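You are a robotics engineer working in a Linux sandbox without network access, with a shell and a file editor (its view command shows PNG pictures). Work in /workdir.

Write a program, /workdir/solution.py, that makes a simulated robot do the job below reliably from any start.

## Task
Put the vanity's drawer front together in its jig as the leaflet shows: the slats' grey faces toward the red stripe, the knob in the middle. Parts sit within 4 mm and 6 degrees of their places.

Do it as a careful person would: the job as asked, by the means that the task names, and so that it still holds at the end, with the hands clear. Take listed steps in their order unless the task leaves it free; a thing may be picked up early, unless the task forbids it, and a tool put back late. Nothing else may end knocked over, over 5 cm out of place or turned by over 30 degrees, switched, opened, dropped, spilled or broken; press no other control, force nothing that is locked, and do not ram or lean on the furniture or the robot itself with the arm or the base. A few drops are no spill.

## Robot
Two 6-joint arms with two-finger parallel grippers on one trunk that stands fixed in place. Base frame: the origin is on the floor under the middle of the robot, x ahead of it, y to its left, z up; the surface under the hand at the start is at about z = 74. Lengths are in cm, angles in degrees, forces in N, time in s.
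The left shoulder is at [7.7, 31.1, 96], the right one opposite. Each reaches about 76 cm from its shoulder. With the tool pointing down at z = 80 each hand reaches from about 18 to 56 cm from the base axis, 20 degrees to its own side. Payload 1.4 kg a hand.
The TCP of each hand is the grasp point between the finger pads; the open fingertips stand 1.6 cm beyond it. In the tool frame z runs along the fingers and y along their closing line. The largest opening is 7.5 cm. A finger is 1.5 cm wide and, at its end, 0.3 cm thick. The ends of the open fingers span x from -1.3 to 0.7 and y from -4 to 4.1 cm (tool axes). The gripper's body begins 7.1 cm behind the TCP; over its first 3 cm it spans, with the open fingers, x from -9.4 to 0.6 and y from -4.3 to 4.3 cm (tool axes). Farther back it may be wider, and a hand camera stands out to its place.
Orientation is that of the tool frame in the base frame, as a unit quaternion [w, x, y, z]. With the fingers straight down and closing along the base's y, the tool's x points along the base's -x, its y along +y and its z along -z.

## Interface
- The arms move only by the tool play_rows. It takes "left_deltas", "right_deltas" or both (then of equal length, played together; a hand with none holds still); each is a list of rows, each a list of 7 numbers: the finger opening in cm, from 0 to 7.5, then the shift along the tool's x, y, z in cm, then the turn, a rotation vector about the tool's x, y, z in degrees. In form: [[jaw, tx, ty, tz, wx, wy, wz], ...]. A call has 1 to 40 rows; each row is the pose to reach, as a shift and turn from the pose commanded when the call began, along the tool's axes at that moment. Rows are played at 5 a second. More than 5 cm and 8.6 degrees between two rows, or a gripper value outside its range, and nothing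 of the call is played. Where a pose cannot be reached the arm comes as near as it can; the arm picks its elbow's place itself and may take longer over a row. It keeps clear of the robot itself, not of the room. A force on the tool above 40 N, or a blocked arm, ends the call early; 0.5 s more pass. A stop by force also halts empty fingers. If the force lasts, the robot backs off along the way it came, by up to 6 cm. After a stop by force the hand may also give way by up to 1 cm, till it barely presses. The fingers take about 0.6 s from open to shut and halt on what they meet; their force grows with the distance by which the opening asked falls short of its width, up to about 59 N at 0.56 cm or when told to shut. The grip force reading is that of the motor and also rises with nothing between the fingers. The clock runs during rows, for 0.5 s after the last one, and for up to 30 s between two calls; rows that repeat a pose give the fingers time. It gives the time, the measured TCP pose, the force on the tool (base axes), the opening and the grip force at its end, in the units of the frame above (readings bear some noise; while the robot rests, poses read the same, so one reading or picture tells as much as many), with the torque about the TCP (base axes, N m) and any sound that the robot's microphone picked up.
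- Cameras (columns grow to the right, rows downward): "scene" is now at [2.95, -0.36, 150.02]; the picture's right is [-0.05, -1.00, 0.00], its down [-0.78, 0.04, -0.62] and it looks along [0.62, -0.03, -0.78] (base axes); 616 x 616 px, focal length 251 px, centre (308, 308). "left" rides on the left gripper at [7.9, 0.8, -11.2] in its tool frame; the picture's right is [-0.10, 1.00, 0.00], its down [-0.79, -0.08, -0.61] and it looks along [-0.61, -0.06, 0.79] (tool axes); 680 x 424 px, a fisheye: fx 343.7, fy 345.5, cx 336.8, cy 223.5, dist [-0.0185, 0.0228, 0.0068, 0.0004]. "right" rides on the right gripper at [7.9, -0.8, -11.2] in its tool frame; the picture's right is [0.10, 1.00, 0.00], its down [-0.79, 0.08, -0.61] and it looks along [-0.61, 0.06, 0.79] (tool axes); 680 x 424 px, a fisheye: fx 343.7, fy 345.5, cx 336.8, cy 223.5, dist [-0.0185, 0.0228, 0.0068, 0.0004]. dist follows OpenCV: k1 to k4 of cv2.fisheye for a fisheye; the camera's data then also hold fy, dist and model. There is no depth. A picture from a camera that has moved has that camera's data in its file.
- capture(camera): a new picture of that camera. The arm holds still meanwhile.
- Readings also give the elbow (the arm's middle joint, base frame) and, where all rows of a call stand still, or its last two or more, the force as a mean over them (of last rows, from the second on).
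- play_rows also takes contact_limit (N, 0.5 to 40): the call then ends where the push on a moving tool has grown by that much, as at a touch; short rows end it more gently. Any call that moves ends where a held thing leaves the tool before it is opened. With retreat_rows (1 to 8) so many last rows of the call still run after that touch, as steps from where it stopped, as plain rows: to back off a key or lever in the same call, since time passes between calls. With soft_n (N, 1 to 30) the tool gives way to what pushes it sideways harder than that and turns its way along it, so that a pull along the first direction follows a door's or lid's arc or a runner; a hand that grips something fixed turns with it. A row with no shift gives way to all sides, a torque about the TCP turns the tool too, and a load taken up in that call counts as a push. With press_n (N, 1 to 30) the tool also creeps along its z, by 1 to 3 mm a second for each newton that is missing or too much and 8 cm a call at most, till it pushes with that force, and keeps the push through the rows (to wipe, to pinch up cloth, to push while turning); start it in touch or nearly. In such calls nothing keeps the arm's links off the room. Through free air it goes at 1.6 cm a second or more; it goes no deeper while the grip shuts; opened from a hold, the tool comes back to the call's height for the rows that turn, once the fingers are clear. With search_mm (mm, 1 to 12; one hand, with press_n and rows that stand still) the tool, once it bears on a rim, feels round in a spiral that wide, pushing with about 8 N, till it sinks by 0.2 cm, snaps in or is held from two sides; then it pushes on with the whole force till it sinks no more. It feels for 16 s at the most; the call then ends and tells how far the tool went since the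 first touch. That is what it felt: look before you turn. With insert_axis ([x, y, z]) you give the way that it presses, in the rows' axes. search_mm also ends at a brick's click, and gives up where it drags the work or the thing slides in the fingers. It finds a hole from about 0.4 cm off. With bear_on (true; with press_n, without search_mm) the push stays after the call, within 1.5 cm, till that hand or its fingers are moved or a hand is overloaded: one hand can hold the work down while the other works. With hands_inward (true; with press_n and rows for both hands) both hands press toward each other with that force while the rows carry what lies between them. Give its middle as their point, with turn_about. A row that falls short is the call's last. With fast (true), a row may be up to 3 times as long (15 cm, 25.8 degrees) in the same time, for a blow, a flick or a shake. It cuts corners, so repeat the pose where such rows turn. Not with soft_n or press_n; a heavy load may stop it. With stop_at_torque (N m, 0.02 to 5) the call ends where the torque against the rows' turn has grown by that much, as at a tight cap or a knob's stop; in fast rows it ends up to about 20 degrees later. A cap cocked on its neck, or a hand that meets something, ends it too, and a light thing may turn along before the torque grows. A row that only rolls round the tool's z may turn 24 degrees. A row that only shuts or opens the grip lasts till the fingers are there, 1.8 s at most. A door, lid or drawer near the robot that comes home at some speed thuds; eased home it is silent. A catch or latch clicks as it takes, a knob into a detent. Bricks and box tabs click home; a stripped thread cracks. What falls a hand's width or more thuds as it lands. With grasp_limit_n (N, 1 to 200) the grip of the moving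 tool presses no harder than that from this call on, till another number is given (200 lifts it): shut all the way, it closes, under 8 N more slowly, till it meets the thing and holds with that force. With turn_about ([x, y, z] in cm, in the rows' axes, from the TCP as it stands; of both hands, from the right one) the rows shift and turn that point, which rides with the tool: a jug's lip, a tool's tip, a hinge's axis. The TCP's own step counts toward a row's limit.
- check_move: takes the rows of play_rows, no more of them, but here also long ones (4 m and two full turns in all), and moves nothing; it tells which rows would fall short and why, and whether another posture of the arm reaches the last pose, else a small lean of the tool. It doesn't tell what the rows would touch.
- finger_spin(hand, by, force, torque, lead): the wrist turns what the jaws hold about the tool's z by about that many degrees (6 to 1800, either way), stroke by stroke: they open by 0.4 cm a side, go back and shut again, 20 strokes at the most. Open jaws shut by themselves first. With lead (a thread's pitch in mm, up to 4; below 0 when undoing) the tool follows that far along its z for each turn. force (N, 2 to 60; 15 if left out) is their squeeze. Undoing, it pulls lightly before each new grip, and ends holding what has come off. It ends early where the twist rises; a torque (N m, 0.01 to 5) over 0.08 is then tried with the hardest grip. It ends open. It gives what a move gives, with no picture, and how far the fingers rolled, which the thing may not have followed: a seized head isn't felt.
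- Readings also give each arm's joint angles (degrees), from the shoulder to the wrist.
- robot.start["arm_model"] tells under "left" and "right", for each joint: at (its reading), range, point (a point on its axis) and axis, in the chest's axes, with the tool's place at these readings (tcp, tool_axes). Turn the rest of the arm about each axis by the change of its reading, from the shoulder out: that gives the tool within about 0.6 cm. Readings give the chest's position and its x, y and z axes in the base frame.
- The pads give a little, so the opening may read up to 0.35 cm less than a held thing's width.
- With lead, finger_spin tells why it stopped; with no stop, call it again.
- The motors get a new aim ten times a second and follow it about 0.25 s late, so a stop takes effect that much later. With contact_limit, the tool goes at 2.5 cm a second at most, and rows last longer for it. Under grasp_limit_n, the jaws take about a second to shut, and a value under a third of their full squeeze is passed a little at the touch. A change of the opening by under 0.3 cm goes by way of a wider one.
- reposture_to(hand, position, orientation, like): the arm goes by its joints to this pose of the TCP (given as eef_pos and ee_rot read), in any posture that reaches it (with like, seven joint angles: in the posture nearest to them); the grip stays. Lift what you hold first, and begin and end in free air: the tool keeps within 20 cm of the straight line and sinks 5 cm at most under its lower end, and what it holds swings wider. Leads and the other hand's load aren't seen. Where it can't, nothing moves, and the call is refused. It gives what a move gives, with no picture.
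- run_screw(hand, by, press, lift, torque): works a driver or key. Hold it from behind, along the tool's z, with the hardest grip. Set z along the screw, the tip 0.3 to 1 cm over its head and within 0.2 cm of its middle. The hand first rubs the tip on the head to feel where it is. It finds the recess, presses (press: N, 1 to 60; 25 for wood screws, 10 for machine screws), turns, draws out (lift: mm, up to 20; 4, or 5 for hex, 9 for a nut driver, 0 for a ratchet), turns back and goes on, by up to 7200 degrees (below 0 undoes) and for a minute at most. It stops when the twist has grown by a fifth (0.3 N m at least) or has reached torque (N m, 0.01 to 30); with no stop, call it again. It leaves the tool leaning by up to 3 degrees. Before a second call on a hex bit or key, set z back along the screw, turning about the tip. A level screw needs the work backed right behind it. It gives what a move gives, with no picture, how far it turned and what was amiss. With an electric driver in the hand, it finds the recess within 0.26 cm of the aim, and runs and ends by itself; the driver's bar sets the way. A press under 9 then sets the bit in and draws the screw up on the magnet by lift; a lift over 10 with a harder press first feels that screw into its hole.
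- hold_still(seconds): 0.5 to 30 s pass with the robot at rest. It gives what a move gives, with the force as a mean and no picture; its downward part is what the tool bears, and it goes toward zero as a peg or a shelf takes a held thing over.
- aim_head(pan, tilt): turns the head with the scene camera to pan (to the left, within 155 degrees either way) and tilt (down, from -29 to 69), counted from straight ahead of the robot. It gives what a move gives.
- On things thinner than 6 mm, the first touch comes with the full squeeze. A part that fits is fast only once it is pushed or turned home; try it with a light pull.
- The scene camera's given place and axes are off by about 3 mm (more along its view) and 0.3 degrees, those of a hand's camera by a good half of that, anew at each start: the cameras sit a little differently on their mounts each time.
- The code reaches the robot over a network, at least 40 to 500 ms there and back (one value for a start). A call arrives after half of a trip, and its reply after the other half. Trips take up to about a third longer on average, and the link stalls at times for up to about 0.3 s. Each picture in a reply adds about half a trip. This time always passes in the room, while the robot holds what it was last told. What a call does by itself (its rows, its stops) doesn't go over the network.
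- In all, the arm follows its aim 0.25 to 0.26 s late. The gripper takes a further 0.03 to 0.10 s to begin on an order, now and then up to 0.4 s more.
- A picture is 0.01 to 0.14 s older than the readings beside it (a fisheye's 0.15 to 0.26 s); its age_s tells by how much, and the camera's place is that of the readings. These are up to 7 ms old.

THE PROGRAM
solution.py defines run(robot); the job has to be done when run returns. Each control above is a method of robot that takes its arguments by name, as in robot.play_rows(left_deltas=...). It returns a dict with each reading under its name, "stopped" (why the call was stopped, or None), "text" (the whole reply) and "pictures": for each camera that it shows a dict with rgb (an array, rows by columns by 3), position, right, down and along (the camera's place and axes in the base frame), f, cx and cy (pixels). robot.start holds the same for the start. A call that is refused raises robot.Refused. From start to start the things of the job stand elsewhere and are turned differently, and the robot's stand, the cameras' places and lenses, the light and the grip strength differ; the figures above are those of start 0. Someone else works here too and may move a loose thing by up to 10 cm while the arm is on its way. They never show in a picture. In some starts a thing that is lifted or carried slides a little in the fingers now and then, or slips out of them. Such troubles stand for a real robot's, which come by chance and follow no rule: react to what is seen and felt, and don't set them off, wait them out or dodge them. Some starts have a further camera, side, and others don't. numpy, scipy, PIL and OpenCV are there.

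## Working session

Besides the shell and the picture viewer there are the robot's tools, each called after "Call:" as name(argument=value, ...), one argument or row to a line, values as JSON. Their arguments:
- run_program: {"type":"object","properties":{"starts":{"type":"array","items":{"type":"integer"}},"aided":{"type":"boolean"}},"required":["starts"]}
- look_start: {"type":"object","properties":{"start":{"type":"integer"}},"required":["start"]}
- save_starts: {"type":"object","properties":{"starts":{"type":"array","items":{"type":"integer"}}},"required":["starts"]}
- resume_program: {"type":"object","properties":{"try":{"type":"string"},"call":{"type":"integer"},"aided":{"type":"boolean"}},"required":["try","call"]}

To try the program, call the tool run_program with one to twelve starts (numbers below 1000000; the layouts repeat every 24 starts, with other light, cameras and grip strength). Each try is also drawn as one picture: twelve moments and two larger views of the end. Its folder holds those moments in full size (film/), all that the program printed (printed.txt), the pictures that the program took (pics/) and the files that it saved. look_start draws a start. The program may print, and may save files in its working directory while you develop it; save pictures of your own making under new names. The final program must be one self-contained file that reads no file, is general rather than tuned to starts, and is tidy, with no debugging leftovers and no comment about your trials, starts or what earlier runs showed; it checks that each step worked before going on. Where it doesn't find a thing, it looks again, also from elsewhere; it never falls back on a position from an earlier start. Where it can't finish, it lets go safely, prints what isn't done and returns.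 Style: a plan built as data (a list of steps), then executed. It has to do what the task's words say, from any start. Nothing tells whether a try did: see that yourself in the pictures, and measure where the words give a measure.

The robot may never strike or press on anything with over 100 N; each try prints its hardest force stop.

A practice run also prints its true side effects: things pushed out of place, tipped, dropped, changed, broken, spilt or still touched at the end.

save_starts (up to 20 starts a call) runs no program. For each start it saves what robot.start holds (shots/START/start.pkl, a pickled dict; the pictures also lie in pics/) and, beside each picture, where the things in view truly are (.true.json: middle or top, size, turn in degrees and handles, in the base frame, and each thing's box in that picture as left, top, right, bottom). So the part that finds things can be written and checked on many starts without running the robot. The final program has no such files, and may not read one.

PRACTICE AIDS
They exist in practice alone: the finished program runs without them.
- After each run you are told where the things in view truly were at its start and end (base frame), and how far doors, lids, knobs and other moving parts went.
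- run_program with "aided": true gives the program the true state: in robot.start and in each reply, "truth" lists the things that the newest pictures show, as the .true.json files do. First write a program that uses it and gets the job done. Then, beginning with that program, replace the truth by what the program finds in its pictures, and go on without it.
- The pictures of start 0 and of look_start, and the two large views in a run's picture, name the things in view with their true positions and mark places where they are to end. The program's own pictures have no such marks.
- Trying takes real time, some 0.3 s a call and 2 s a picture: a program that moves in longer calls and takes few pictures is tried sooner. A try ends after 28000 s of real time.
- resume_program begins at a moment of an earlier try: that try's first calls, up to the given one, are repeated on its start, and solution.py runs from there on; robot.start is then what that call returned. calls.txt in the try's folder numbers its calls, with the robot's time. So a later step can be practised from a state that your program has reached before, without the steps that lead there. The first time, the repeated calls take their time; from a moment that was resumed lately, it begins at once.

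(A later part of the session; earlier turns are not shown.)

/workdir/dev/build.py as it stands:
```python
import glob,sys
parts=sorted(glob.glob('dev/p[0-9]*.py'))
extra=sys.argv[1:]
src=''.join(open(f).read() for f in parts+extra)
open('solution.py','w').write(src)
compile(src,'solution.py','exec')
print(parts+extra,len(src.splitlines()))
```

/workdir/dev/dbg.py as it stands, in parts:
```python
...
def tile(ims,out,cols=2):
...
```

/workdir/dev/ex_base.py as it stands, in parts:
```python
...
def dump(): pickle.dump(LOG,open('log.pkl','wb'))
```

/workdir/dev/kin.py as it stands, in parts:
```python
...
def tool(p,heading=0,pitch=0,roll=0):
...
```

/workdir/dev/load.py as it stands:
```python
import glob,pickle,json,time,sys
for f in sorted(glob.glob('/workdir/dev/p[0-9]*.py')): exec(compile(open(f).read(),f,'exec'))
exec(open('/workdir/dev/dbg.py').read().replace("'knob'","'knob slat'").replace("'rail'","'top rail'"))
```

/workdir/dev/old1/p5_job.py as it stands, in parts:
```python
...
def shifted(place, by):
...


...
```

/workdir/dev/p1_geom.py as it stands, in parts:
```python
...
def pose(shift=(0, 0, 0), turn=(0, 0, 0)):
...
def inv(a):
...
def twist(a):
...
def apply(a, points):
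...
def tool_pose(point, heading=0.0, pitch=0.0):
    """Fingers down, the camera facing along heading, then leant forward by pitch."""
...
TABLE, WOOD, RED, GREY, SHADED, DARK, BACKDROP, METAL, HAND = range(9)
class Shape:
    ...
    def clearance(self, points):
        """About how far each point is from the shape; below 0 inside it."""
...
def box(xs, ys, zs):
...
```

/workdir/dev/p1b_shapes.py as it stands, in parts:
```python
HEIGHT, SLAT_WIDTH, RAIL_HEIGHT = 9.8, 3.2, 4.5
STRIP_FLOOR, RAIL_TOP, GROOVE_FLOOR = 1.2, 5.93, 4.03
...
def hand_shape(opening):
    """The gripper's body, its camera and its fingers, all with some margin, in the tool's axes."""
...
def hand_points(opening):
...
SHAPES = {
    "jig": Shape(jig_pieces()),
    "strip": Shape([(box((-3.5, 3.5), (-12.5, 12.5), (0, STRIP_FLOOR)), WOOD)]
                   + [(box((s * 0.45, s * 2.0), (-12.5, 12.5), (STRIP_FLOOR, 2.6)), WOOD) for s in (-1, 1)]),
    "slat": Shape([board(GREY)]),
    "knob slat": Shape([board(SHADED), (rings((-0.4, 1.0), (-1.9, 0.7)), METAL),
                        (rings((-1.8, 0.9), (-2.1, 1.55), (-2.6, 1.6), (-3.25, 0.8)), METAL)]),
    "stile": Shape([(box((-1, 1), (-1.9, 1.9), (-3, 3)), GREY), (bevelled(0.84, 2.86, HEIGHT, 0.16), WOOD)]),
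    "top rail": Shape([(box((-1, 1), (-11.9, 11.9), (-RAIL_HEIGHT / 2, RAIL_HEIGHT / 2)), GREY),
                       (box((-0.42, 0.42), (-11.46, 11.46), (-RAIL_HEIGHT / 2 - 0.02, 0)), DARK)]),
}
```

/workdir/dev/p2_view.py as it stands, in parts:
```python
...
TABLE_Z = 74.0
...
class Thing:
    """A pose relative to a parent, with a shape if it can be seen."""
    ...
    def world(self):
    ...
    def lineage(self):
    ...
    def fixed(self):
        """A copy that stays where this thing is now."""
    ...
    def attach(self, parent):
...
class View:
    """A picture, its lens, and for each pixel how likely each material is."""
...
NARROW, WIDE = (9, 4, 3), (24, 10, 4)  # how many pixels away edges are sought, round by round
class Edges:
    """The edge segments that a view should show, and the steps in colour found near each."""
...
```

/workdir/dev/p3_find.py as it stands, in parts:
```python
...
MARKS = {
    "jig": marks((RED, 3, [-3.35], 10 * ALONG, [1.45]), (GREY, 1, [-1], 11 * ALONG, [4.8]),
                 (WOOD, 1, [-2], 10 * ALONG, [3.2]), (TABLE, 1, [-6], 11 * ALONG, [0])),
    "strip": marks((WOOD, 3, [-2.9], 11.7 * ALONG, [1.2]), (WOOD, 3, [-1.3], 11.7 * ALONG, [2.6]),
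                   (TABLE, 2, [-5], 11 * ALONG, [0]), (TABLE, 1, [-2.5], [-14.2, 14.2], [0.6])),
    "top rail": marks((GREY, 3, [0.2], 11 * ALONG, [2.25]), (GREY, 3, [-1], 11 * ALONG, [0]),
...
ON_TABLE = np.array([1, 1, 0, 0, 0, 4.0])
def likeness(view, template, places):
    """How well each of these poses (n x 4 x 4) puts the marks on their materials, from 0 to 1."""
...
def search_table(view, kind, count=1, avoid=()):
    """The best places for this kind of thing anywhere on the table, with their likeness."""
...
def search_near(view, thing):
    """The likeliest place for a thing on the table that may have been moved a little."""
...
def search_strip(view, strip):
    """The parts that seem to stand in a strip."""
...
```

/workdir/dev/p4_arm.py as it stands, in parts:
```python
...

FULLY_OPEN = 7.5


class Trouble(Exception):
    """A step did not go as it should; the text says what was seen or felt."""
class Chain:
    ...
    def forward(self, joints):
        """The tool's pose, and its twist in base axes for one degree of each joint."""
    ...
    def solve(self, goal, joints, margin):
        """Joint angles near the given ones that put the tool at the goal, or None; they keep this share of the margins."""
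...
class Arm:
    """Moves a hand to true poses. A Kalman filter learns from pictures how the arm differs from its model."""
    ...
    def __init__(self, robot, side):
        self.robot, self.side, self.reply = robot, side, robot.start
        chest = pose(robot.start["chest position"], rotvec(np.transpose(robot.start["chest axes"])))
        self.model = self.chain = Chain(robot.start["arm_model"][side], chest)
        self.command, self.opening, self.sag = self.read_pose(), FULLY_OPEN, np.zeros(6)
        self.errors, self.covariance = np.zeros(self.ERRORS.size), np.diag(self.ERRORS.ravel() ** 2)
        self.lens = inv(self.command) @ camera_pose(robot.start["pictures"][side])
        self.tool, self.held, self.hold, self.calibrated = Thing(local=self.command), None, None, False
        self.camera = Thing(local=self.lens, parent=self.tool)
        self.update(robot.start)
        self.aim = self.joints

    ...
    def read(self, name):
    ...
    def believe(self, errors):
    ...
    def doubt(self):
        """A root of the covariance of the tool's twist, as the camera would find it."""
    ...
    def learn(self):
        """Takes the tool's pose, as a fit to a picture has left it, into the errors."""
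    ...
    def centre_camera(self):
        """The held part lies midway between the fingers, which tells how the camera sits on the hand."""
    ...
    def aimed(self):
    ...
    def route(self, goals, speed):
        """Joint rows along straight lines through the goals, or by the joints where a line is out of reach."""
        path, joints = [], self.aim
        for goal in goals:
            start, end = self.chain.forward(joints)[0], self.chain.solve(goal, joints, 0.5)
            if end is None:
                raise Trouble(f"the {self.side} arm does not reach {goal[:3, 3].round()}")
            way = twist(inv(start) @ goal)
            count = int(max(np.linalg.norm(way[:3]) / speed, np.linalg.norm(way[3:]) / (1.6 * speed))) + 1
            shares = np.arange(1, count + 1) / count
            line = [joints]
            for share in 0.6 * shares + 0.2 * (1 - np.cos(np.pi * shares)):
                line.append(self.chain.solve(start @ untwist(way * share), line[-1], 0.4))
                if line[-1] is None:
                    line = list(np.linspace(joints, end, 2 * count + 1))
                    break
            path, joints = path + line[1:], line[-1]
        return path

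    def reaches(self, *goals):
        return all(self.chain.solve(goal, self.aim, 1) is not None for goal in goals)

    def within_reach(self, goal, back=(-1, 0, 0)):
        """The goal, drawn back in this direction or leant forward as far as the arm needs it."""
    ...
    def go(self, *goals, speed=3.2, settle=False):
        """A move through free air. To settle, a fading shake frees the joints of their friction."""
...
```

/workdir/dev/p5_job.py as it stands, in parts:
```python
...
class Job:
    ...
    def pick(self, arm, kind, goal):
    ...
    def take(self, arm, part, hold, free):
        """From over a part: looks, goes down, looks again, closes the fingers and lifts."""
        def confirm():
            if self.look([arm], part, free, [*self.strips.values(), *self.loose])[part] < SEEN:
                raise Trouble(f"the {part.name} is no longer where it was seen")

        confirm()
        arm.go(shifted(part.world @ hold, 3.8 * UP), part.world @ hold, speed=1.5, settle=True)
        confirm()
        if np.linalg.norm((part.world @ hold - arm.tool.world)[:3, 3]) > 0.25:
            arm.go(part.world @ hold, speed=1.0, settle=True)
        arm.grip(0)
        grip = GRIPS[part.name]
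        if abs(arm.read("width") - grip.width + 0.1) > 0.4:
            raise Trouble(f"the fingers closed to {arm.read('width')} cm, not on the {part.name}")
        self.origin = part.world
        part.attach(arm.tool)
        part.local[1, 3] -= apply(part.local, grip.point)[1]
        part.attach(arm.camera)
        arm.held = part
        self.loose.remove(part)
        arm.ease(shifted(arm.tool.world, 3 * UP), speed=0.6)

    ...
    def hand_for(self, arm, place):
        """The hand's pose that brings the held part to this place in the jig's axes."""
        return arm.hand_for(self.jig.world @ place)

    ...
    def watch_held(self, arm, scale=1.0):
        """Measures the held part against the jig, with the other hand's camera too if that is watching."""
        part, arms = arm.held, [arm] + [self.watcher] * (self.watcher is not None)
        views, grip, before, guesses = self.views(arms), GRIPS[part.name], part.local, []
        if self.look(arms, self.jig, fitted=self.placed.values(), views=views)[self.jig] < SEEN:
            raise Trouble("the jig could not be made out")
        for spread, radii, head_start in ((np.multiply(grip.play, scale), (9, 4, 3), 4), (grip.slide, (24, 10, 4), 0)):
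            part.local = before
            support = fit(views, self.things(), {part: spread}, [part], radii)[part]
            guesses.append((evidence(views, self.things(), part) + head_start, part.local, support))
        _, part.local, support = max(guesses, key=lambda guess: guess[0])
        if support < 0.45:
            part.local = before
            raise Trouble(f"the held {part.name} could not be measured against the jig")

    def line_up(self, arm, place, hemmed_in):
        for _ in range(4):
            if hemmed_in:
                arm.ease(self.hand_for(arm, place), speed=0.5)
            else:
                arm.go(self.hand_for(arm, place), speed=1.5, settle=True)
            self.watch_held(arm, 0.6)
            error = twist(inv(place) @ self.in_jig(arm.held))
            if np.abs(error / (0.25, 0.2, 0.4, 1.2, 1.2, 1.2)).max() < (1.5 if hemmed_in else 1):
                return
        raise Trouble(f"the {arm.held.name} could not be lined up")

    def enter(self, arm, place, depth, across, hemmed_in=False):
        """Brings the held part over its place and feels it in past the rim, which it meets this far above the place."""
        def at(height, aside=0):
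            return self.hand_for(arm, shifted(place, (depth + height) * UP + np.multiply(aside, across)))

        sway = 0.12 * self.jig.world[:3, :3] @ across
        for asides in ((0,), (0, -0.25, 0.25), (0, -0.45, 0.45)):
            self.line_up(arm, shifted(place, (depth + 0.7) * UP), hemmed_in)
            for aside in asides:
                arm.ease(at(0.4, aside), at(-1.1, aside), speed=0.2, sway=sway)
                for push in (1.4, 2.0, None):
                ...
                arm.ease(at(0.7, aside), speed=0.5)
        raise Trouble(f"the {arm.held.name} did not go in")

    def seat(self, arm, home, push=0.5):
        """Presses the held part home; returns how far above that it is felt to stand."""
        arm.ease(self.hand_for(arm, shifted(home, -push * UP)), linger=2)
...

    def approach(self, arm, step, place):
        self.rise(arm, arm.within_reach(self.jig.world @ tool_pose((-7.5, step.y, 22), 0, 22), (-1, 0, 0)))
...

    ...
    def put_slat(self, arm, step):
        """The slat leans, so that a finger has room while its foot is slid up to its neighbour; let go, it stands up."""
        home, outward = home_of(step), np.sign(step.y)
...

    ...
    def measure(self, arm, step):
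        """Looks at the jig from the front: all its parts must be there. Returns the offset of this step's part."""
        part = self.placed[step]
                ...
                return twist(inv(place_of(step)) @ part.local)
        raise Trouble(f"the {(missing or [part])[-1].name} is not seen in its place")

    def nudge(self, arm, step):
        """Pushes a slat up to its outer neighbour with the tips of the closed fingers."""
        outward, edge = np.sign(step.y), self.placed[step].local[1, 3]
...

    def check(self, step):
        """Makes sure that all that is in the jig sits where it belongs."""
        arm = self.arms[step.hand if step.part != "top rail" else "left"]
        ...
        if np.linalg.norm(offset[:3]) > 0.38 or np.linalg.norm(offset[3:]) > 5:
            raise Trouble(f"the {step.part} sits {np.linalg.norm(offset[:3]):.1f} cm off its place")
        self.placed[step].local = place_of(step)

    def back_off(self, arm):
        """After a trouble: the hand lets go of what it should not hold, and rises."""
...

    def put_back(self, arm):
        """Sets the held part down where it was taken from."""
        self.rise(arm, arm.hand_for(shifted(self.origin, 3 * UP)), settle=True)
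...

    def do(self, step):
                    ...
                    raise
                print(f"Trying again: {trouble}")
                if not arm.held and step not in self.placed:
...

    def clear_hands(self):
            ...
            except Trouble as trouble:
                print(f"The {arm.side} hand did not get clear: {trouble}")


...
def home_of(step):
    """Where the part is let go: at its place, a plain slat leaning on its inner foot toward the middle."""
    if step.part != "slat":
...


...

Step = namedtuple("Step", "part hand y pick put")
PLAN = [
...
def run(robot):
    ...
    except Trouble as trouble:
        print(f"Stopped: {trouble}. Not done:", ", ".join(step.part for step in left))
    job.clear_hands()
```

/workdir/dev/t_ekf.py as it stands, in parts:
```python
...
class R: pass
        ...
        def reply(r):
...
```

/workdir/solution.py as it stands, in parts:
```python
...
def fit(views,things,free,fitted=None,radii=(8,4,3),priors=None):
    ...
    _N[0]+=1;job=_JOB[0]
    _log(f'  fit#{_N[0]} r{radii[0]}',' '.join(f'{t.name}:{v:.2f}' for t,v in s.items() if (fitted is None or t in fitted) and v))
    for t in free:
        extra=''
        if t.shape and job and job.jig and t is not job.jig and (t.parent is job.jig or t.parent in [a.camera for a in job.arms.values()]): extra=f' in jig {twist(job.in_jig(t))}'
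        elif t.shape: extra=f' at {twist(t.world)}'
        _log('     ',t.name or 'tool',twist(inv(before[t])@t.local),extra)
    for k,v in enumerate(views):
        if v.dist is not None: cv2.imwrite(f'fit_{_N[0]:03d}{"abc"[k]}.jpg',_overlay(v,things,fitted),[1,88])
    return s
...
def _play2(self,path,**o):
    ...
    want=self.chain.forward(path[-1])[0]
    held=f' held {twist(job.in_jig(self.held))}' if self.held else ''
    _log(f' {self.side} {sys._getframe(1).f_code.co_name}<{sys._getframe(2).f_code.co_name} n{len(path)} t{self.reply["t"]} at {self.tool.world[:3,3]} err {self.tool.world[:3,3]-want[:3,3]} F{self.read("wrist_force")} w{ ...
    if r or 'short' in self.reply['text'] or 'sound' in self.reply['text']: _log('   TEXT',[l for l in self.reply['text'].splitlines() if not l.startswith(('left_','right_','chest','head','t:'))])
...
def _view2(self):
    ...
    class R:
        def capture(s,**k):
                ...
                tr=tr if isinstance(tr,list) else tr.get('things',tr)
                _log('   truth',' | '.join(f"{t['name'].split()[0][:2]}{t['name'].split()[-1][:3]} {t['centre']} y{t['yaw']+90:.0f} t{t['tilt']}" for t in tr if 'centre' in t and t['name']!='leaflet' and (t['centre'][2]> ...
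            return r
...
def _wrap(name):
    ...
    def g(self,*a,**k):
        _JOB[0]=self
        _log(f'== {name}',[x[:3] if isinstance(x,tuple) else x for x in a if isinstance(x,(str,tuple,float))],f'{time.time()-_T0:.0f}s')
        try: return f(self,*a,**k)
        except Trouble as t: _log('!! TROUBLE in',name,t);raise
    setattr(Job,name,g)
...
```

```bash
cd /workdir; rm dev/p5_job.py
python3 - <<'E'
def sub(path, old, new):
    s=open(path).read()
    assert s.count(old)==1, (path, old, s.count(old))
    open(path,'w').write(s.replace(old,new))
sub('dev/p1b_shapes.py','(-RAIL_HEIGHT / 2 - 0.02, 0)), DARK)','(-RAIL_HEIGHT / 2 - 0.02, -RAIL_HEIGHT / 2)), DARK)')
sub('dev/p4_arm.py','''FULLY_OPEN = 7.5
''','''FULLY_OPEN = 7.5
SIDES = {"left": 1, "right": -1}
''')
sub('dev/p4_arm.py','''        self.robot, self.side, self.reply = robot, side, robot.start
''','''        self.robot, self.side, self.sign, self.reply = robot, side, SIDES[side], robot.start
''')
sub('dev/p4_arm.py','''            start, end = self.chain.forward(joints)[0], self.chain.solve(goal, joints, 0.5)
''','''            start, end = self.chain.forward(joints)[0], self.joints_for(goal, 0.5)
''')
sub('dev/p4_arm.py','''    def reaches(self, *goals):
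        return all(self.chain.solve(goal, self.aim, 1) is not None for goal in goals)
''','''    def joints_for(self, goal, margin):
        joints = self.chain.solve(goal, self.aim, margin)
        return self.chain.solve(goal, self.model.zero, margin) if joints is None else joints

    def reaches(self, *goals):
        return all(self.joints_for(goal, 1) is not None for goal in goals)
''')
E
cat > dev/p5_holds.py <<'E'


# ---------------------------------------------------------------- holds

# How a part is held to be placed: the grasp point on it, the right hand's heading, the choice of pitches, the width
# between the fingers, how far off the part may sit in them when firm and after a slide (spreads of a twist in the
# part's axes), and the turns that leave the part as it was.
Grip = namedtuple("Grip", "point heading pitches width play slide turns")
EDGE_PITCHES = (27, 30, 33, 36, 39, 24, 42, 45, 48, 52, 21)
AS_IT_IS, END_OVER_END, UPSIDE_DOWN, ABOUT_FACE = np.eye(4), *[pose(turn=turn) for turn in 180 * np.eye(3)]
GRIPS = {
    "stile": Grip((0, 0, 2.2), 0, EDGE_PITCHES, 3.8, (0.15, 0.15, 0.15, 0.5, 1.2, 0.5), (0.6, 0.15, 1, 0.6, 6, 0.5),
                  (AS_IT_IS, END_OVER_END, UPSIDE_DOWN, ABOUT_FACE)),
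    "slat": Grip((0, 0, 4.1), 0, EDGE_PITCHES, 3.2, (0.15, 0.15, 0.15, 0.5, 1.5, 0.6), (0.6, 0.15, 1, 0.6, 6, 0.6),
                 (AS_IT_IS, END_OVER_END)),
    "knob slat": Grip((-2.45, 0, 0), 0, (52, 49, 55, 46), 3.0, (0.12, 0.15, 0.12, 1, 1, 0.2), (0.4, 0.2, 0.8, 1.5, 7, 0.3),
                      (AS_IT_IS, END_OVER_END)),
    "top rail": Grip((0, 0, 1.0), 90, (24, 18, 30), 2.0, (0.1, 0.3, 0.15, 1, 0.5, 0.4), (0.1, 0.8, 1, 7, 0.5, 0.4),
                     (AS_IT_IS, ABOUT_FACE)),
}
SPARE = 2.2

# A hold: the hand's pose in the part's axes, the width between the fingers, how much wider they open to come in,
# and for a proper hold, one from which the part can be placed, the turn that makes it one of the GRIPS.
Hold = namedtuple("Hold", "hand width spare turn")


def proper_holds(arm, kind, goal):
    """The holds from which this arm can bring the part to the goal, the best first."""
    grip = GRIPS[kind]
    hands = [tool_pose(grip.point, -arm.sign * grip.heading, pitch) for pitch in grip.pitches]
    hands = [hand for hand in hands if arm.reaches(goal @ hand, shifted(goal @ hand, (0.7, -1.2 * arm.sign, 0.7)))]
    return [Hold(turn @ hand, grip.width, SPARE, turn) for turn in grip.turns for hand in hands]


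def rough_holds(shape):
    """Ways to take a part by one end with the fingertips, across its width or its thickness, the best first."""
    half, ranked = shape.corners[0].max(0), []
    thin, wide, long = np.eye(3)[np.argsort(half)]
    for (across, face), (a, b, c), lean, depth, spare in itertools.product(
            ((wide, thin), (thin, wide)), box(*[(1, -1)] * 3), (20, 10, 30, 0, -15, 45, -30, 60, 80),
            (1.8, 1.3, 1.0, 0.8, 0.65, 0.5, 0.35), (SPARE, 1.0)):
        ahead = -b * face * np.cos(np.radians(lean)) - c * long * np.sin(np.radians(lean))
        tip = c * long * (min(half @ long, 7) - 1.1) + b * face * (half @ face - depth)
        hand = pose(tip - 1.6 * ahead)
        hand[:3, :3] = np.c_[np.cross(a * across, ahead), a * across, ahead]
        camera_inward = hand[:3, 0] @ (c * long) < 0
        merit = min(depth, 1) - abs(lean - 25) / 150 - 0.15 * camera_inward - 0.3 * (spare < SPARE) - 0.2 * (across is thin)
        ranked.append((merit, Hold(hand, 2 * half @ across, spare, None)))
    return [hold for _, hold in sorted(ranked, key=lambda pair: -pair[0])]


def drawn_back(hand, length):
    return hand @ pose((0, 0, -length))


def swept_by(hand, hold):
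    """Points of the open hand as it comes in to this pose."""
    points = hand_points(round(min(hold.width + hold.spare, FULLY_OPEN), 1))
    return np.vstack([apply(drawn_back(hand, length), points) for length in (0, 2, 5)])


def meeting(giver, taker, holds):
    """The first of these holds that the taker can get on the giver's part, and a pose in the air for the part."""
    given = inv(giver.held.world) @ giver.tool.world
    in_the_way = Thing(giver.hand().shape, given)
    turns = np.tile(np.eye(4), (4000, 1, 1))
    turns[:, :3, :3] = Rotation.random(len(turns), random_state=0).as_matrix()
    for hold in holds:
        if in_the_way.clearance(swept_by(hold.hand, hold)) > HANDS_APART:
            ease = [np.einsum("nij,ij->n", (turns @ hand)[:, :3, :3], tool_pose((0, 0, 0), -45 * arm.sign, 60)[:3, :3])
                    for arm, hand in ((giver, given), (taker, hold.hand))]
            for turn, point in itertools.product(turns[np.argsort(-np.minimum(*ease))[:25]], MEETING_POINTS):
                place = shifted(turn, point)
                if giver.reaches(place @ given) and taker.reaches(place @ hold.hand, drawn_back(place @ hold.hand, 9)):
                    return hold, place
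    raise Trouble(f"the {giver.held.name} cannot be passed to the {taker.side} hand")


HANDS_APART = 1.5
MEETING_POINTS = ((40, 0, 103), (47, 0, 103))
E
cat > dev/p6_bench.py <<'E'


# ---------------------------------------------------------------- the bench

UP = np.array([0, 0, 1.0])
CARRY_Z = TABLE_Z + GROOVE_FLOOR + HEIGHT + 2
IN_SLOT = np.array([0.03, 0.4, 0.03, 0.5, 1.5, 0.5])
IN_GROOVE = np.array([0.04, 0.25, 0.15, 1.5, 1.5, 0.4])
ANYHOW = np.array([0.5, 0.5, 0.5, 5, 5, 5])
SEEN = 0.55


class Bench:
    """What is known of the things on the table, and the ways of looking at them."""

    def __init__(self, robot):
        self.robot = robot
        self.arms = {side: Arm(robot, side) for side in SIDES}
        self.strips = {side: Thing(SHAPES["strip"], name="strip") for side in SIDES}
        self.rail = Thing(SHAPES["top rail"], name="top rail")
        self.jig, self.loose, self.placed = None, [self.rail], {}

    def things(self):
        held = [arm.held for arm in self.arms.values() if arm.held]
        return [self.jig, *self.strips.values(), *self.loose, *self.placed.values(), *held]

    def other(self, arm):
        return next(each for each in self.arms.values() if each is not arm)

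    def in_jig(self, part):
        return inv(self.jig.world) @ part.world

    def room(self, part, hold):
        """How far the hand stays from the table and from all other things as it takes this hold."""
        points = swept_by(part.world @ hold.hand, hold)
        over_table = points[:, 2].min() - TABLE_Z
        return over_table if over_table < -0.1 else min(
            over_table, *[thing.clearance(points) for thing in self.things() if thing is not part])

    def rise(self, arm, goal, settle=False):
        """Goes to a goal over everything that stands on the table."""
        points = arm.hand().shape.points
        if arm.held:
            points = np.vstack([points, apply(arm.camera.local @ arm.held.local, arm.held.shape.points)])
        lifts = [(place, CARRY_Z - apply(place, points)[:, 2].min()) for place in (arm.aimed(), goal)]
        arm.go(*[arm.within_reach(shifted(place, lift * UP)) for place, lift in lifts if lift > 0.5], goal, settle=settle)

    def rest(self, *arms):
        for arm in arms:
            goal = tool_pose((29, 42 * arm.sign, 99), 0, 20)
            if np.linalg.norm(twist(inv(goal) @ arm.tool.world) / (7, 7, 7, 30, 30, 30)) > 1:
                self.rise(arm, goal)

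    def view(self, camera):
        """A new picture of the head's camera or of a hand's."""
        picture = self.robot.capture(camera=camera)["pictures"][camera]
        return View(picture, self.arms[camera].camera if camera in self.arms else None,
                    [arm.hand() for arm in self.arms.values()])

    def look(self, arms, anchor, free=None, views=None, wide=False):
        """Fits the hands' poses and the free things to their pictures; the fit counts if the anchor is borne out."""
        views = views or [self.view(arm.side) for arm in arms]
        free = {**{arm.tool: arm.doubt() for arm in arms}, **(free or {})}
        before = {thing: thing.local for thing in free}
        fitted = [thing for thing in self.things() if {self.jig, anchor, *free} & set(thing.lineage()[:2]) - {
            arm.camera for arm in arms}]
        wide = wide or max(np.linalg.norm(free[arm.tool][:3]) for arm in arms) > 0.5
        support = fit(views, self.things(), free, fitted, WIDE if wide else NARROW)
        if support[anchor] > SEEN:
            for arm in arms:
                arm.learn()
        else:
            for thing, local in before.items():
                thing.local = local
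        return support

    def survey(self):
        """Finds the jig, the strips and the top rail with the head's camera."""
        self.rest(*self.arms.values())
        for head in (None, (20, 55), (-20, 55), (0, 55)):
            if head:
                self.robot.aim_head(pan=head[0], tilt=head[1])
            view = self.view("scene")

            def find(kind, count, avoid):
                found = [Thing(SHAPES[kind], place, name=kind)
                         for place, score in search_table(view, kind, count, avoid) if score > 0.7]
                return [thing for thing in found if fit([view], [thing], {thing: ON_TABLE}, [thing], (5, 3))[thing] > 0.5]

            self.jig = self.jig or next(iter(find("jig", 1, [])), None)
            if self.jig:
                strips = sorted(find("strip", 2, [self.jig.world]), key=lambda strip: -strip.world[1, 3])
                found = strips + find("top rail", 1, [self.jig.world])
                if len(found) == 3:
                    for thing, seen in zip([*self.strips.values(), self.rail], found):
                        thing.local = seen.local
                    return
        raise Trouble("the jig, the two strips and the top rail were not all found")

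    def calibrate(self, arm):
        """Looks at the jig from three sides tell how far the hand truly is from where its joints read."""
        self.rest(self.other(arm))
        good = 0
        for x, y, z, heading, pitch in ((-7.5, 5, 22, 0, 22), (-6, -5, 17, -10, 34), (-7, 14, 17, -35, 46),
                                        (-9, 0, 24, 0, 25), (-9, 8, 20, -15, 35)):
            vantage = self.jig.world @ tool_pose((x, y * arm.sign, z), heading * arm.sign, pitch)
            self.rise(arm, arm.within_reach(vantage), settle=True)
            view, before = self.view(arm.side), arm.tool.local
            if not good:
                eye, steps = arm.camera.world, np.arange(-9, 9.1, 1.0)
                turns = np.array([eye @ pose(turn=turn) @ inv(eye) for turn in box(steps, steps, steps[::2])])
                arm.tool.local = inv(turns[likeness(view, MARKS["jig"], turns @ self.jig.world).argmax()]) @ before
            good += self.look([arm], self.jig, views=[view], wide=True)[self.jig] > SEEN
            arm.believe(arm.errors)
            if good == 3:
                arm.calibrated = True
                return
        raise Trouble(f"the {arm.side} hand's camera did not find the jig")

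    def inspect(self, arm, thing, vantage):
        """Looks at a thing on the table from the front, following it if it has been moved; returns the view."""
        self.rest(self.other(arm))
        for y in (0, -2, 2):
            before = thing.local
            front = before if before[0, 0] > 0 else before @ ABOUT_FACE
            self.rise(arm, arm.within_reach(front @ shifted(vantage, (0, y, 0)), -front[:3, 0]))
            view = self.view(arm.side)
            best_fit([view], self.things(), thing, [(before, ON_TABLE / 2, NARROW, 2), (before, ON_TABLE, WIDE, 0),
                                                    (search_near(view, thing), ON_TABLE, WIDE, 0)])
            if self.look([arm], thing, {thing: ON_TABLE / 2}, [view])[thing] < SEEN:
                thing.local = before
            elif np.linalg.norm((thing.local - before)[:3, 3]) < 4:
                return view
        raise Trouble(f"the {thing.name} was not found where it had been")

    def inspect_strip(self, arm):
        """Lists the parts in the strip on this arm's side."""
        strip = self.strips[arm.side]
        view = self.inspect(arm, strip, tool_pose((-7, 0, 19), 0, 28))
        parts = search_strip(view, strip)
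        self.loose = [part for part in self.loose if part.parent is not strip] + parts
        support = self.look([arm], strip, {strip: ON_TABLE / 2, **dict.fromkeys(parts, IN_SLOT)}, [view])
        self.loose = [part for part in self.loose if part not in parts or support[part] > 0.5]
        return [part for part in parts if part in self.loose]

    def find_fallen(self, part, spot):
        """Finds a part that fell near this spot: roughly with the head's camera, then from two sides with a hand's."""
        self.rest(*self.arms.values())
        likely = search_fallen([self.view("scene")], self.things(), part.shape, spot, 35, 8)
        for spot in [place[:3, 3] for place in likely[:3]] + [spot]:
            arm, views = self.arms["left" if spot[1] > self.jig.world[1, 3] else "right"], []
            self.rest(self.other(arm))
            for heading in (30, -30):
                front = pose((spot[0], spot[1], TABLE_Z), (0, 0, heading))
                self.rise(arm, arm.within_reach(front @ tool_pose((-7, 0, 19), 0, 5), -front[:3, 0]), settle=True)
                view = self.view(arm.side)
                self.look([arm], self.jig, views=[view])
                view.camera, view.blinds = view.camera.fixed(), [blind.fixed() for blind in view.blinds]
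                views.append(view)
            places, things = search_fallen(views, self.things(), part.shape, spot, 13, 0.5), self.things() + [part]
            if best_fit(views, things, part, [(place, ANYHOW, WIDE, 0) for place in places[:6]]) > SEEN and max(
                    covered(view, things, part) for view in views) > 0.7:
                return
        raise Trouble(f"the fallen {part.name} was not found")
E
cat > dev/p7_job.py <<'E'


# ---------------------------------------------------------------- the job

SEAT = GROOVE_FLOOR + HEIGHT / 2
DEPTH = RAIL_TOP - GROOVE_FLOOR
CAP = GROOVE_FLOOR + HEIGHT - DEPTH + RAIL_HEIGHT / 2
TRIES = 5


def place_of(step):
    """Where the part belongs, in the jig's axes."""
    return pose((0, step.y, CAP if step.part == "top rail" else SEAT))


def home_of(step):
    """Where the part is let go: at its place, a plain slat leaning on its inner foot toward the middle."""
    if step.part != "slat":
        return place_of(step)
    foot = pose((0, -np.sign(step.y) * SLAT_WIDTH / 2, -HEIGHT / 2))
    return place_of(step) @ foot @ pose(turn=(7 * np.sign(step.y), 0, 0)) @ inv(foot)


def above(step):
    """Where the part begins to go in."""
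    return shifted(home_of(step), (1.2 + (HEIGHT if step.part == "knob slat" else DEPTH)) * UP)


class Job(Bench):
    def __init__(self, robot):
        super().__init__(robot)
        self.origin = self.fell_at = None

    def holder(self):
        return next((arm for arm in self.arms.values() if arm.held), None)

    def holds_for(self, arm, step):
        return proper_holds(arm, step.part, self.jig.world @ above(step))

    # ------------------------------------------------------------ picking

    def choose_hold(self, arm, part, step):
        """A proper hold within reach, if there is one; the more room it leaves, the better."""
        options = [(min(self.room(part, hold), 0.8), hold) for hold in self.holds_for(arm, step)
                   if arm.reaches(part.world @ hold.hand, shifted(part.world @ hold.hand, 4 * UP))]
        room, hold = max(options, key=lambda option: option[0], default=(-np.inf, None))
        return hold if room > -0.1 else None

    def pick_from_strip(self, step):
        own = self.arms[step.hand]
        for arm in (own, self.other(own)):
            parts = [part for part in self.inspect_strip(arm) if part.name == step.part]
            for part in sorted(parts, key=lambda part: np.linalg.norm((self.in_jig(part) - place_of(step))[:2, 3])):
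                hold = self.choose_hold(arm, part, step)
                if hold:
                    arm.opening = hold.width + hold.spare
                    arm.go(part.world @ shifted(hold.hand, (-3.5, 0, 8.5 - hold.hand[2, 3])), settle=True)
                    return self.lift(arm, part, hold, {part.parent: ON_TABLE * 0.3, part: IN_SLOT * (1, 0.3, 1, 1, 1, 1)})
        raise Trouble(f"no {step.part} stands in the strips within reach")

    def pick_rail(self, step):
        arm = self.arms["left" if self.rail.world[1, 3] > 0 else "right"]
        self.inspect(arm, self.rail, tool_pose((-5, 0, 13), 0, 15))
        self.pick_up(step, self.rail, ON_TABLE * 0.2)

    def pick_fallen(self, step):
        part = Thing(SHAPES[step.part], name=step.part)
        self.find_fallen(part, self.fell_at)
        if any(np.abs(twist(inv(place_of(step)) @ self.in_jig(part) @ turn) / (0.3, 1, 0.4, 9, 6, 6)).max() < 1
               for turn in GRIPS[step.part].turns):
            self.placed[step] = Thing(part.shape, place_of(step), self.jig, part.name)
        else:
            self.loose.append(part)
            try:
                self.pick_up(step, part, ANYHOW * 0.4)
            finally:
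                self.loose = [each for each in self.loose if each is not part]
        self.fell_at = None

    def pick_up(self, step, part, spread):
        """Takes a part from the table, by a proper hold if it can, else by the fingertips."""
        arms = sorted(self.arms.values(), key=lambda arm: -arm.sign * part.world[1, 3])
        proper = ((arm, self.choose_hold(arm, part, step)) for arm in arms)
        rough = ((arm, hold) for hold in rough_holds(part.shape)
                 if (part.world @ hold.hand)[2, 2] < -0.6 and self.room(part, hold) > -0.1
                 for arm in arms if arm.reaches(part.world @ hold.hand, drawn_back(part.world @ hold.hand, 5)))
        arm, hold = next((pair for pair in itertools.chain(proper, rough) if pair[1]), (None, None))
        if not hold:
            raise Trouble(f"no hand can get at the {part.name}")
        self.rest(self.other(arm))
        arm.opening = hold.width + hold.spare
        hand = part.world @ hold.hand
        self.rise(arm, arm.within_reach(drawn_back(hand, 7), hand[:3, 2]), settle=True)
        self.lift(arm, part, hold, {part: spread})

    def take(self, arm, part, hold, free, away):
        """From near a part: looks, comes in from this direction, looks again and closes the fingers on it."""
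        def at(distance):
            return shifted(part.world @ hold.hand, distance * away)

        def confirm(wide):
            if self.look([arm], part, free, wide=wide)[part] < SEEN:
                raise Trouble(f"the {part.name} is no longer where it was seen")

        confirm(part.parent not in self.strips.values())
        arm.go(at(3.8), at(0.7 if hold.turn is None else 0), speed=1.5, settle=True)
        confirm(False)
        if hold.turn is None:
            arm.ease(at(-0.3))
        elif np.linalg.norm((at(0) - arm.tool.world)[:3, 3]) > 0.25:
            arm.go(at(0), speed=1.0, settle=True)
        arm.grip(0)
        if abs(arm.read("width") - hold.width + 0.1) > 0.4:
            raise Trouble(f"the fingers closed to {arm.read('width')} cm, not on the {part.name}")
        part.attach(arm.tool)
        part.local[1, 3] -= (part.local @ hold.hand)[1, 3]
        part.attach(arm.camera)
        if hold.turn is not None:
            part.local, hold = part.local @ hold.turn, hold._replace(hand=inv(hold.turn) @ hold.hand)
        arm.held, arm.hold = part, hold

    def lift(self, arm, part, hold, free):
        self.take(arm, part, hold, free, -(part.world @ hold.hand)[:3, 2] if hold.turn is None else UP)
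        self.loose.remove(part)
        self.origin, self.fell_at = part.world, None
        arm.ease(shifted(arm.tool.world, 3 * UP), speed=0.6)

    def hand_over(self, step):
        """Passes a roughly held part to the other hand: for a proper hold, or else for one that leaves room for that."""
        giver = self.holder()
        taker, part = self.other(giver), giver.held
        self.rest(taker)
        behind = [Hold(turn @ tool_pose((0, 0, 4), 0, pitch), SLAT_WIDTH, SPARE, None)
                  for pitch in (-30, 0) for turn in GRIPS[step.part].turns if "slat" in step.part]
        hold, place = meeting(giver, taker, self.holds_for(taker, step) + behind)
        self.rise(giver, giver.hand_for(place), settle=True)
        self.refit_held(giver, [self.view(giver.side)])
        taker.opening = hold.width + hold.spare
        hand = part.world @ hold.hand
        taker.go(taker.within_reach(drawn_back(hand, 16), hand[:3, 2]), drawn_back(hand, 7), settle=True)
        try:
            self.take(taker, part, hold, {part: ANYHOW}, -hand[:3, 2])
            giver.held, self.origin = None, self.jig.world @ pose((-12, 0, -part.shape.low[2]))
        finally:
            empty = taker if giver.held else giver
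            empty.grip(empty.read("width") + SPARE)
            empty.go(empty.within_reach(drawn_back(empty.aimed(), 8), empty.aimed()[:3, 2]), speed=1.5)
        self.rest(giver)

    # ------------------------------------------------------------ placing

    def hand_for(self, arm, place):
        """The hand's pose that brings the held part to this place in the jig's axes."""
        return arm.hand_for(self.jig.world @ place)

    def refit_held(self, arm, views, scale=1.0):
        """Measures the held part: it sits nearly as before, unless the views clearly say that it has slid."""
        part, before, grip = arm.held, arm.held.local, GRIPS[arm.held.name]
        guesses = [(before, np.multiply(grip.play, scale), NARROW, 4)]
        guesses += [(before @ pose((0, 0, share * grip.slide[2])), grip.slide, WIDE, 0) for share in (0, -0.6, 0.6, -1.3, 1.3)]
        if best_fit(views, self.things(), part, guesses, before) < 0.45:
            part.local = before
            raise Trouble(f"the held {part.name} could not be measured")

    def watch_held(self, arm, scale=1.0):
        """Measures the held part against the jig with the cameras of both hands."""
        views = [self.view(side) for side in SIDES]
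        if self.look(self.arms.values(), self.jig, views=views)[self.jig] < SEEN:
            raise Trouble("the jig could not be made out")
        self.refit_held(arm, views, scale)

    def approach(self, arm, step, vantage=(-11, 16, 25, -55, 40)):
        """Carries the part to just before its place, and brings the other hand's camera to watch."""
        watcher, (x, y, z, heading, pitch) = self.other(arm), vantage
        self.rest(watcher)
        goal = self.hand_for(arm, shifted(above(step), (-2.5, 0, 1.5)))
        if (arm.aimed()[:3, :3].T @ goal[:3, :3]).trace() < 0:
            self.rise(arm, arm.within_reach(tool_pose((*arm.aimed()[:2, 3], CARRY_Z + HEIGHT), 0, 20)))
        self.rise(arm, goal, settle=True)
        post = self.jig.world @ tool_pose((x, step.y + y * watcher.sign, z), heading * watcher.sign, pitch)
        watcher.opening = FULLY_OPEN
        self.rise(watcher, watcher.within_reach(post), settle=True)
        self.watch_held(arm)
        if step.part != "knob slat":
            arm.centre_camera()

    def line_up(self, arm, place, hemmed_in):
        for _ in range(4):
            if hemmed_in:
                arm.ease(self.hand_for(arm, place), speed=0.5)
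            else:
                arm.go(self.hand_for(arm, place), speed=1.5, settle=True)
            self.watch_held(arm, 0.6)
            error = twist(inv(place) @ self.in_jig(arm.held))
            if np.abs(error / (0.25, 0.2, 0.4, 1.2, 1.2, 1.2)).max() < (1.5 if hemmed_in else 1):
                return
        raise Trouble(f"the {arm.held.name} could not be lined up")

    def enter(self, arm, place, depth, across, hemmed_in=False):
        """Brings the held part over its place and feels it in past the rim, which it meets this far above the place."""
        def at(height, aside=0):
            return self.hand_for(arm, shifted(place, (depth + height) * UP + np.multiply(aside, across)))

        sway = 0.12 * self.jig.world[:3, :3] @ across
        for asides in ((0,), (0, -0.25, 0.25), (0, -0.45, 0.45)):
            self.line_up(arm, shifted(place, (depth + 0.7) * UP), hemmed_in)
            for aside in asides:
                arm.ease(at(0.4, aside), at(-1.1, aside), speed=0.2, sway=sway)
                for push in (1.4, 2.0, None):
                    sunk = place[2, 3] + depth - self.in_jig(arm.held)[2, 3]
                    if sunk > 0.65:
                        return
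                    if push and (push < 2 or sunk > 0.2):
                        arm.ease(at(-push, aside), sway=1.6 * sway, wag=2.5, linger=12)
                arm.ease(at(0.7, aside), speed=0.5)
        raise Trouble(f"the {arm.held.name} did not go in")

    def seat(self, arm, home, push=0.5):
        """Presses the held part home; returns how far above that it is felt to stand."""
        arm.ease(self.hand_for(arm, shifted(home, -push * UP)), linger=2)
        if self.in_jig(arm.held)[2, 3] - home[2, 3] > 0.4:
            arm.ease(self.hand_for(arm, shifted(home, -(push + 0.5) * UP)), sway=(0.15, 0.1, 0), wag=2, linger=12)
        return self.in_jig(arm.held)[2, 3] - home[2, 3]

    def release(self, arm, step, gap):
        part, arm.held = arm.held, None
        part.parent, part.local = self.jig, place_of(step)
        self.placed[step] = part
        arm.grip(arm.hold.width + gap)

    def put_stile(self, arm, step):
        self.approach(arm, step)
        self.enter(arm, home_of(step), DEPTH, (1, 0.4, 0))
        self.seat(arm, home_of(step))
        self.release(arm, step, 1.5)
        arm.ease(drawn_back(arm.tool.world, 3.5), speed=0.8)

    def put_slat(self, arm, step):
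        """The slat leans, so that a finger has room while its foot is slid up to its neighbour; let go, it stands up."""
        home, outward = home_of(step), np.sign(step.y)
        beside = shifted(home, (0, -0.5 * outward, 0))
        self.approach(arm, step)
        self.enter(arm, beside, DEPTH, (1, 0, 0))
        lift = (0.2 + max(self.seat(arm, beside), -0.2)) * UP
        arm.ease(*[self.hand_for(arm, shifted(home, lift + (0, y * outward, 0))) for y in (-0.3, 0.45)])
        arm.ease(self.hand_for(arm, shifted(home, (0, 0.15 * outward, -0.3))), linger=2)
        self.release(arm, step, 0.5)
        arm.ease(shifted(arm.tool.world, 3.2 * (self.jig.world @ home)[:3, 2]), speed=0.6)

    def put_knob_slat(self, arm, step):
        """The slat is held by its knob and slides down between its neighbours."""
        home = home_of(step)
        self.approach(arm, step)
        self.enter(arm, home, HEIGHT, (0, 1, 0))
        self.enter(arm, home, DEPTH, (1, 0, 0), hemmed_in=True)
        self.seat(arm, home)
        self.release(arm, step, 1.5)
        arm.ease(drawn_back(arm.tool.world, 3.5), speed=0.8)

    def put_rail(self, arm, step):
        self.approach(arm, step, (-12, 6, 20, -10, 36))
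        self.enter(arm, home_of(step), DEPTH, (1.3, 0.4, 0))
        self.seat(arm, home_of(step), 0.8)
        self.release(arm, step, 2.0)
        arm.ease(shifted(arm.tool.world, 4 * UP), speed=0.8)

    # ------------------------------------------------------------ checking and mending

    def measure(self, arm, step):
        """Looks at the jig from the front: all its parts must be there. Returns the offset of this step's part."""
        part, hemmed_in = self.placed[step], step.part == "knob slat"
        arm.opening = FULLY_OPEN
        self.rest(self.other(arm))
        for x, z, pitch in ((-9, 22, 28), (-12, 19, 38), (-6, 24, 16)):
            self.rise(arm, arm.within_reach(self.jig.world @ tool_pose((x, step.y / 2, z), 0, pitch)))
            part.local, view = place_of(step), self.view(arm.side)
            support = self.look([arm], self.jig, {part: IN_GROOVE * (1, 0.1, 1, 0.1, 1, 1) if hemmed_in else IN_GROOVE}, [view])
            missing = [each for each in self.placed.values() if covered(view, self.things(), each) < 0.8]
            if not missing and support[self.jig] > SEEN and (hemmed_in or support[part] > SEEN):
                return twist(inv(place_of(step)) @ part.local)
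        if missing == [part]:
            self.fell_at = self.placed.pop(step).world[:3, 3]
        raise Trouble(f"the {(missing or [part])[-1].name} is not seen in its place")

    def nudge(self, arm, step):
        """Pushes a slat up to its outer neighbour with the tips of the closed fingers."""
        outward, edge = np.sign(step.y), self.placed[step].local[1, 3]
        hand = pose(turn=(12 * outward, 0, 0)) @ tool_pose((0, 0, 0), 0, 54)
        start, end = (self.jig.world @ shifted(hand, (-0.8, y, SEAT - 0.7))
                      for y in (edge - 2.4 * outward, step.y - 1.65 * outward))
        arm.opening = 0
        self.rise(arm, shifted(start, (-3.5, 0, 2)), settle=True)
        arm.go(start, speed=1.2, settle=True)
        arm.ease(end, linger=3)
        arm.ease(start, shifted(start, (-3.5, 0, 2)), speed=0.6)

    def check(self, step):
        """Makes sure that all that is in the jig sits where it belongs."""
        arm = self.arms[step.hand]
        offset = self.measure(arm, step)
        for _ in range(2):
            if step.part == "slat" and -offset[1] * np.sign(step.y) > 0.13:
                self.nudge(arm, step)
                offset = self.measure(arm, step)
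        if np.linalg.norm(offset[:3]) > 0.38 or np.linalg.norm(offset[3:]) > 5:
            raise Trouble(f"the {step.part} sits {np.linalg.norm(offset[:3]):.1f} cm off its place")
        self.placed[step].local = place_of(step)

    def back_off(self, arm):
        """After a trouble: the hand notes if it has lost its part, lets go of what it should not hold, and rises."""
        if arm.held:
            arm.grip(0)
            if arm.read("width") < 0.6 * arm.hold.width:
                self.fell_at, arm.held = arm.held.world[:3, 3], None
        elif arm.opening < 1:
            arm.grip(arm.read("width") + 1.5)
        lift = CARRY_Z + (HEIGHT if arm.held else 2) - arm.tool.world[2, 3]
        if lift > 0:
            arm.ease(arm.within_reach(shifted(arm.tool.world, lift * UP), -UP), speed=0.8)

    def put_back(self, arm):
        """Sets the held part down where it was taken from."""
        self.rise(arm, arm.within_reach(arm.hand_for(shifted(self.origin, 3 * UP))), settle=True)
        arm.ease(arm.within_reach(arm.hand_for(shifted(self.origin, -0.5 * UP))), sway=0.25 * self.origin[:3, 0], linger=6)
        arm.held = None
        arm.grip(arm.hold.width + 1.5)
        self.back_off(arm)

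    # ------------------------------------------------------------ the steps

    def attempt(self, step):
        """Carries a step on from wherever it stands."""
        for arm in self.arms.values():
            if not arm.calibrated:
                self.calibrate(arm)
                self.inspect_strip(arm)
        if self.fell_at is not None:
            self.pick_fallen(step)
        elif step not in self.placed and not self.holder():
            step.pick(self, step)
        for _ in range(3):
            if self.holder() and self.holder().hold.turn is None:
                self.hand_over(step)
        if self.holder():
            if self.holder().hold.turn is None:
                raise Trouble(f"no proper hold on the {step.part} was reached")
            step.put(self, self.holder(), step)
        self.check(step)

    def do(self, step):
        for tries_left in reversed(range(TRIES)):
            try:
                return self.attempt(step)
            except Trouble as trouble:
                for arm in self.arms.values():
                    self.back_off(arm)
                if not tries_left:
                    raise
                print(f"Trying again: {trouble}")
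                if step not in self.placed and not self.holder() and self.fell_at is None:
                    self.survey()

    def clear_hands(self):
        for arm in sorted(self.arms.values(), key=lambda arm: arm.held is not None):
            try:
                if arm.held:
                    self.put_back(arm)
                self.rest(arm)
            except Trouble as trouble:
                print(f"The {arm.side} hand did not get clear: {trouble}")


# The leaflet's order; y is the part's place along the jig.
Step = namedtuple("Step", "part hand y pick put")
PLAN = [
    Step("stile", "left", 10.01, Job.pick_from_strip, Job.put_stile),
    Step("stile", "right", -10.01, Job.pick_from_strip, Job.put_stile),
    Step("slat", "right", -6.5, Job.pick_from_strip, Job.put_slat),
    Step("slat", "left", 6.5, Job.pick_from_strip, Job.put_slat),
    Step("slat", "left", 3.27, Job.pick_from_strip, Job.put_slat),
    Step("slat", "right", -3.27, Job.pick_from_strip, Job.put_slat),
    Step("knob slat", "left", 0.0, Job.pick_from_strip, Job.put_knob_slat),
    Step("top rail", "right", 0.0, Job.pick_rail, Job.put_rail),
]


def run(robot):
    job, left = Job(robot), list(PLAN)
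    try:
        job.survey()
        while left:
            job.do(left[0])
            left.pop(0)
    except Trouble as trouble:
        print(f"Stopped: {trouble}. Not done:", ", ".join(step.part for step in left))
    job.clear_hands()
E
cat > dev/x_log.py <<'E'


# ---- development hooks
import pickle, time, sys, traceback
np.set_printoptions(precision=2,suppress=True,linewidth=220)
_LOG=open('log.txt','w',buffering=1);_N=[0];_JOB=[None];_T0=time.time();_QUIET=[0]
def _log(*a): print(*a,file=_LOG)
def _overlay(view,things,fitted,scale=1.5,gain=1.3):
    im=cv2.resize(np.clip(view.rgb*gain,0,255).astype(np.uint8),None,fx=scale,fy=scale,interpolation=cv2.INTER_CUBIC)
    e=Edges(view,things,fitted or things,3)
    ok=((np.abs(e.shift)<1.6)&(e.strength>.1)).any(1)
    for m,n,o in zip(e.middle,e.normal,ok):
        t=np.array([-n[1],n[0]])*(2.0 if view.dist is not None else 1)
        a=((m-t+.5)*scale-.5)*16;b=((m+t+.5)*scale-.5)*16
        cv2.line(im,tuple(int(x) for x in a),tuple(int(x) for x in b),(0,255,255) if o else (255,0,255),1,cv2.LINE_AA,4)
    if view.dist is not None: im=im[::-1,::-1]
    return np.ascontiguousarray(im[...,::-1])
def _report(tag,views,things,before,fitted,s):
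    _N[0]+=1;job=_JOB[0]
    _log(f'  fit#{_N[0]} {tag}',' '.join(f'{t.name}:{v:.2f}' for t,v in s.items() if t in fitted and v))
    for t in before:
        extra=''
        if t.shape and job and job.jig and t is not job.jig and (t.parent is job.jig or t.parent in [a.camera for a in job.arms.values()]): extra=f' in jig {twist(job.in_jig(t))}'
        elif t.shape: extra=f' at {twist(t.world)}'
        _log('     ',t.name or 'tool',twist(inv(before[t])@t.local),extra)
    for k,v in enumerate(views):
        if v.dist is not None: cv2.imwrite(f'fit_{_N[0]:03d}{"abc"[k]}.jpg',_overlay(v,things,fitted),[1,85])
_fit=fit
def fit(views,things,free,fitted,radii,priors=None):
    before={t:t.local.copy() for t in free}
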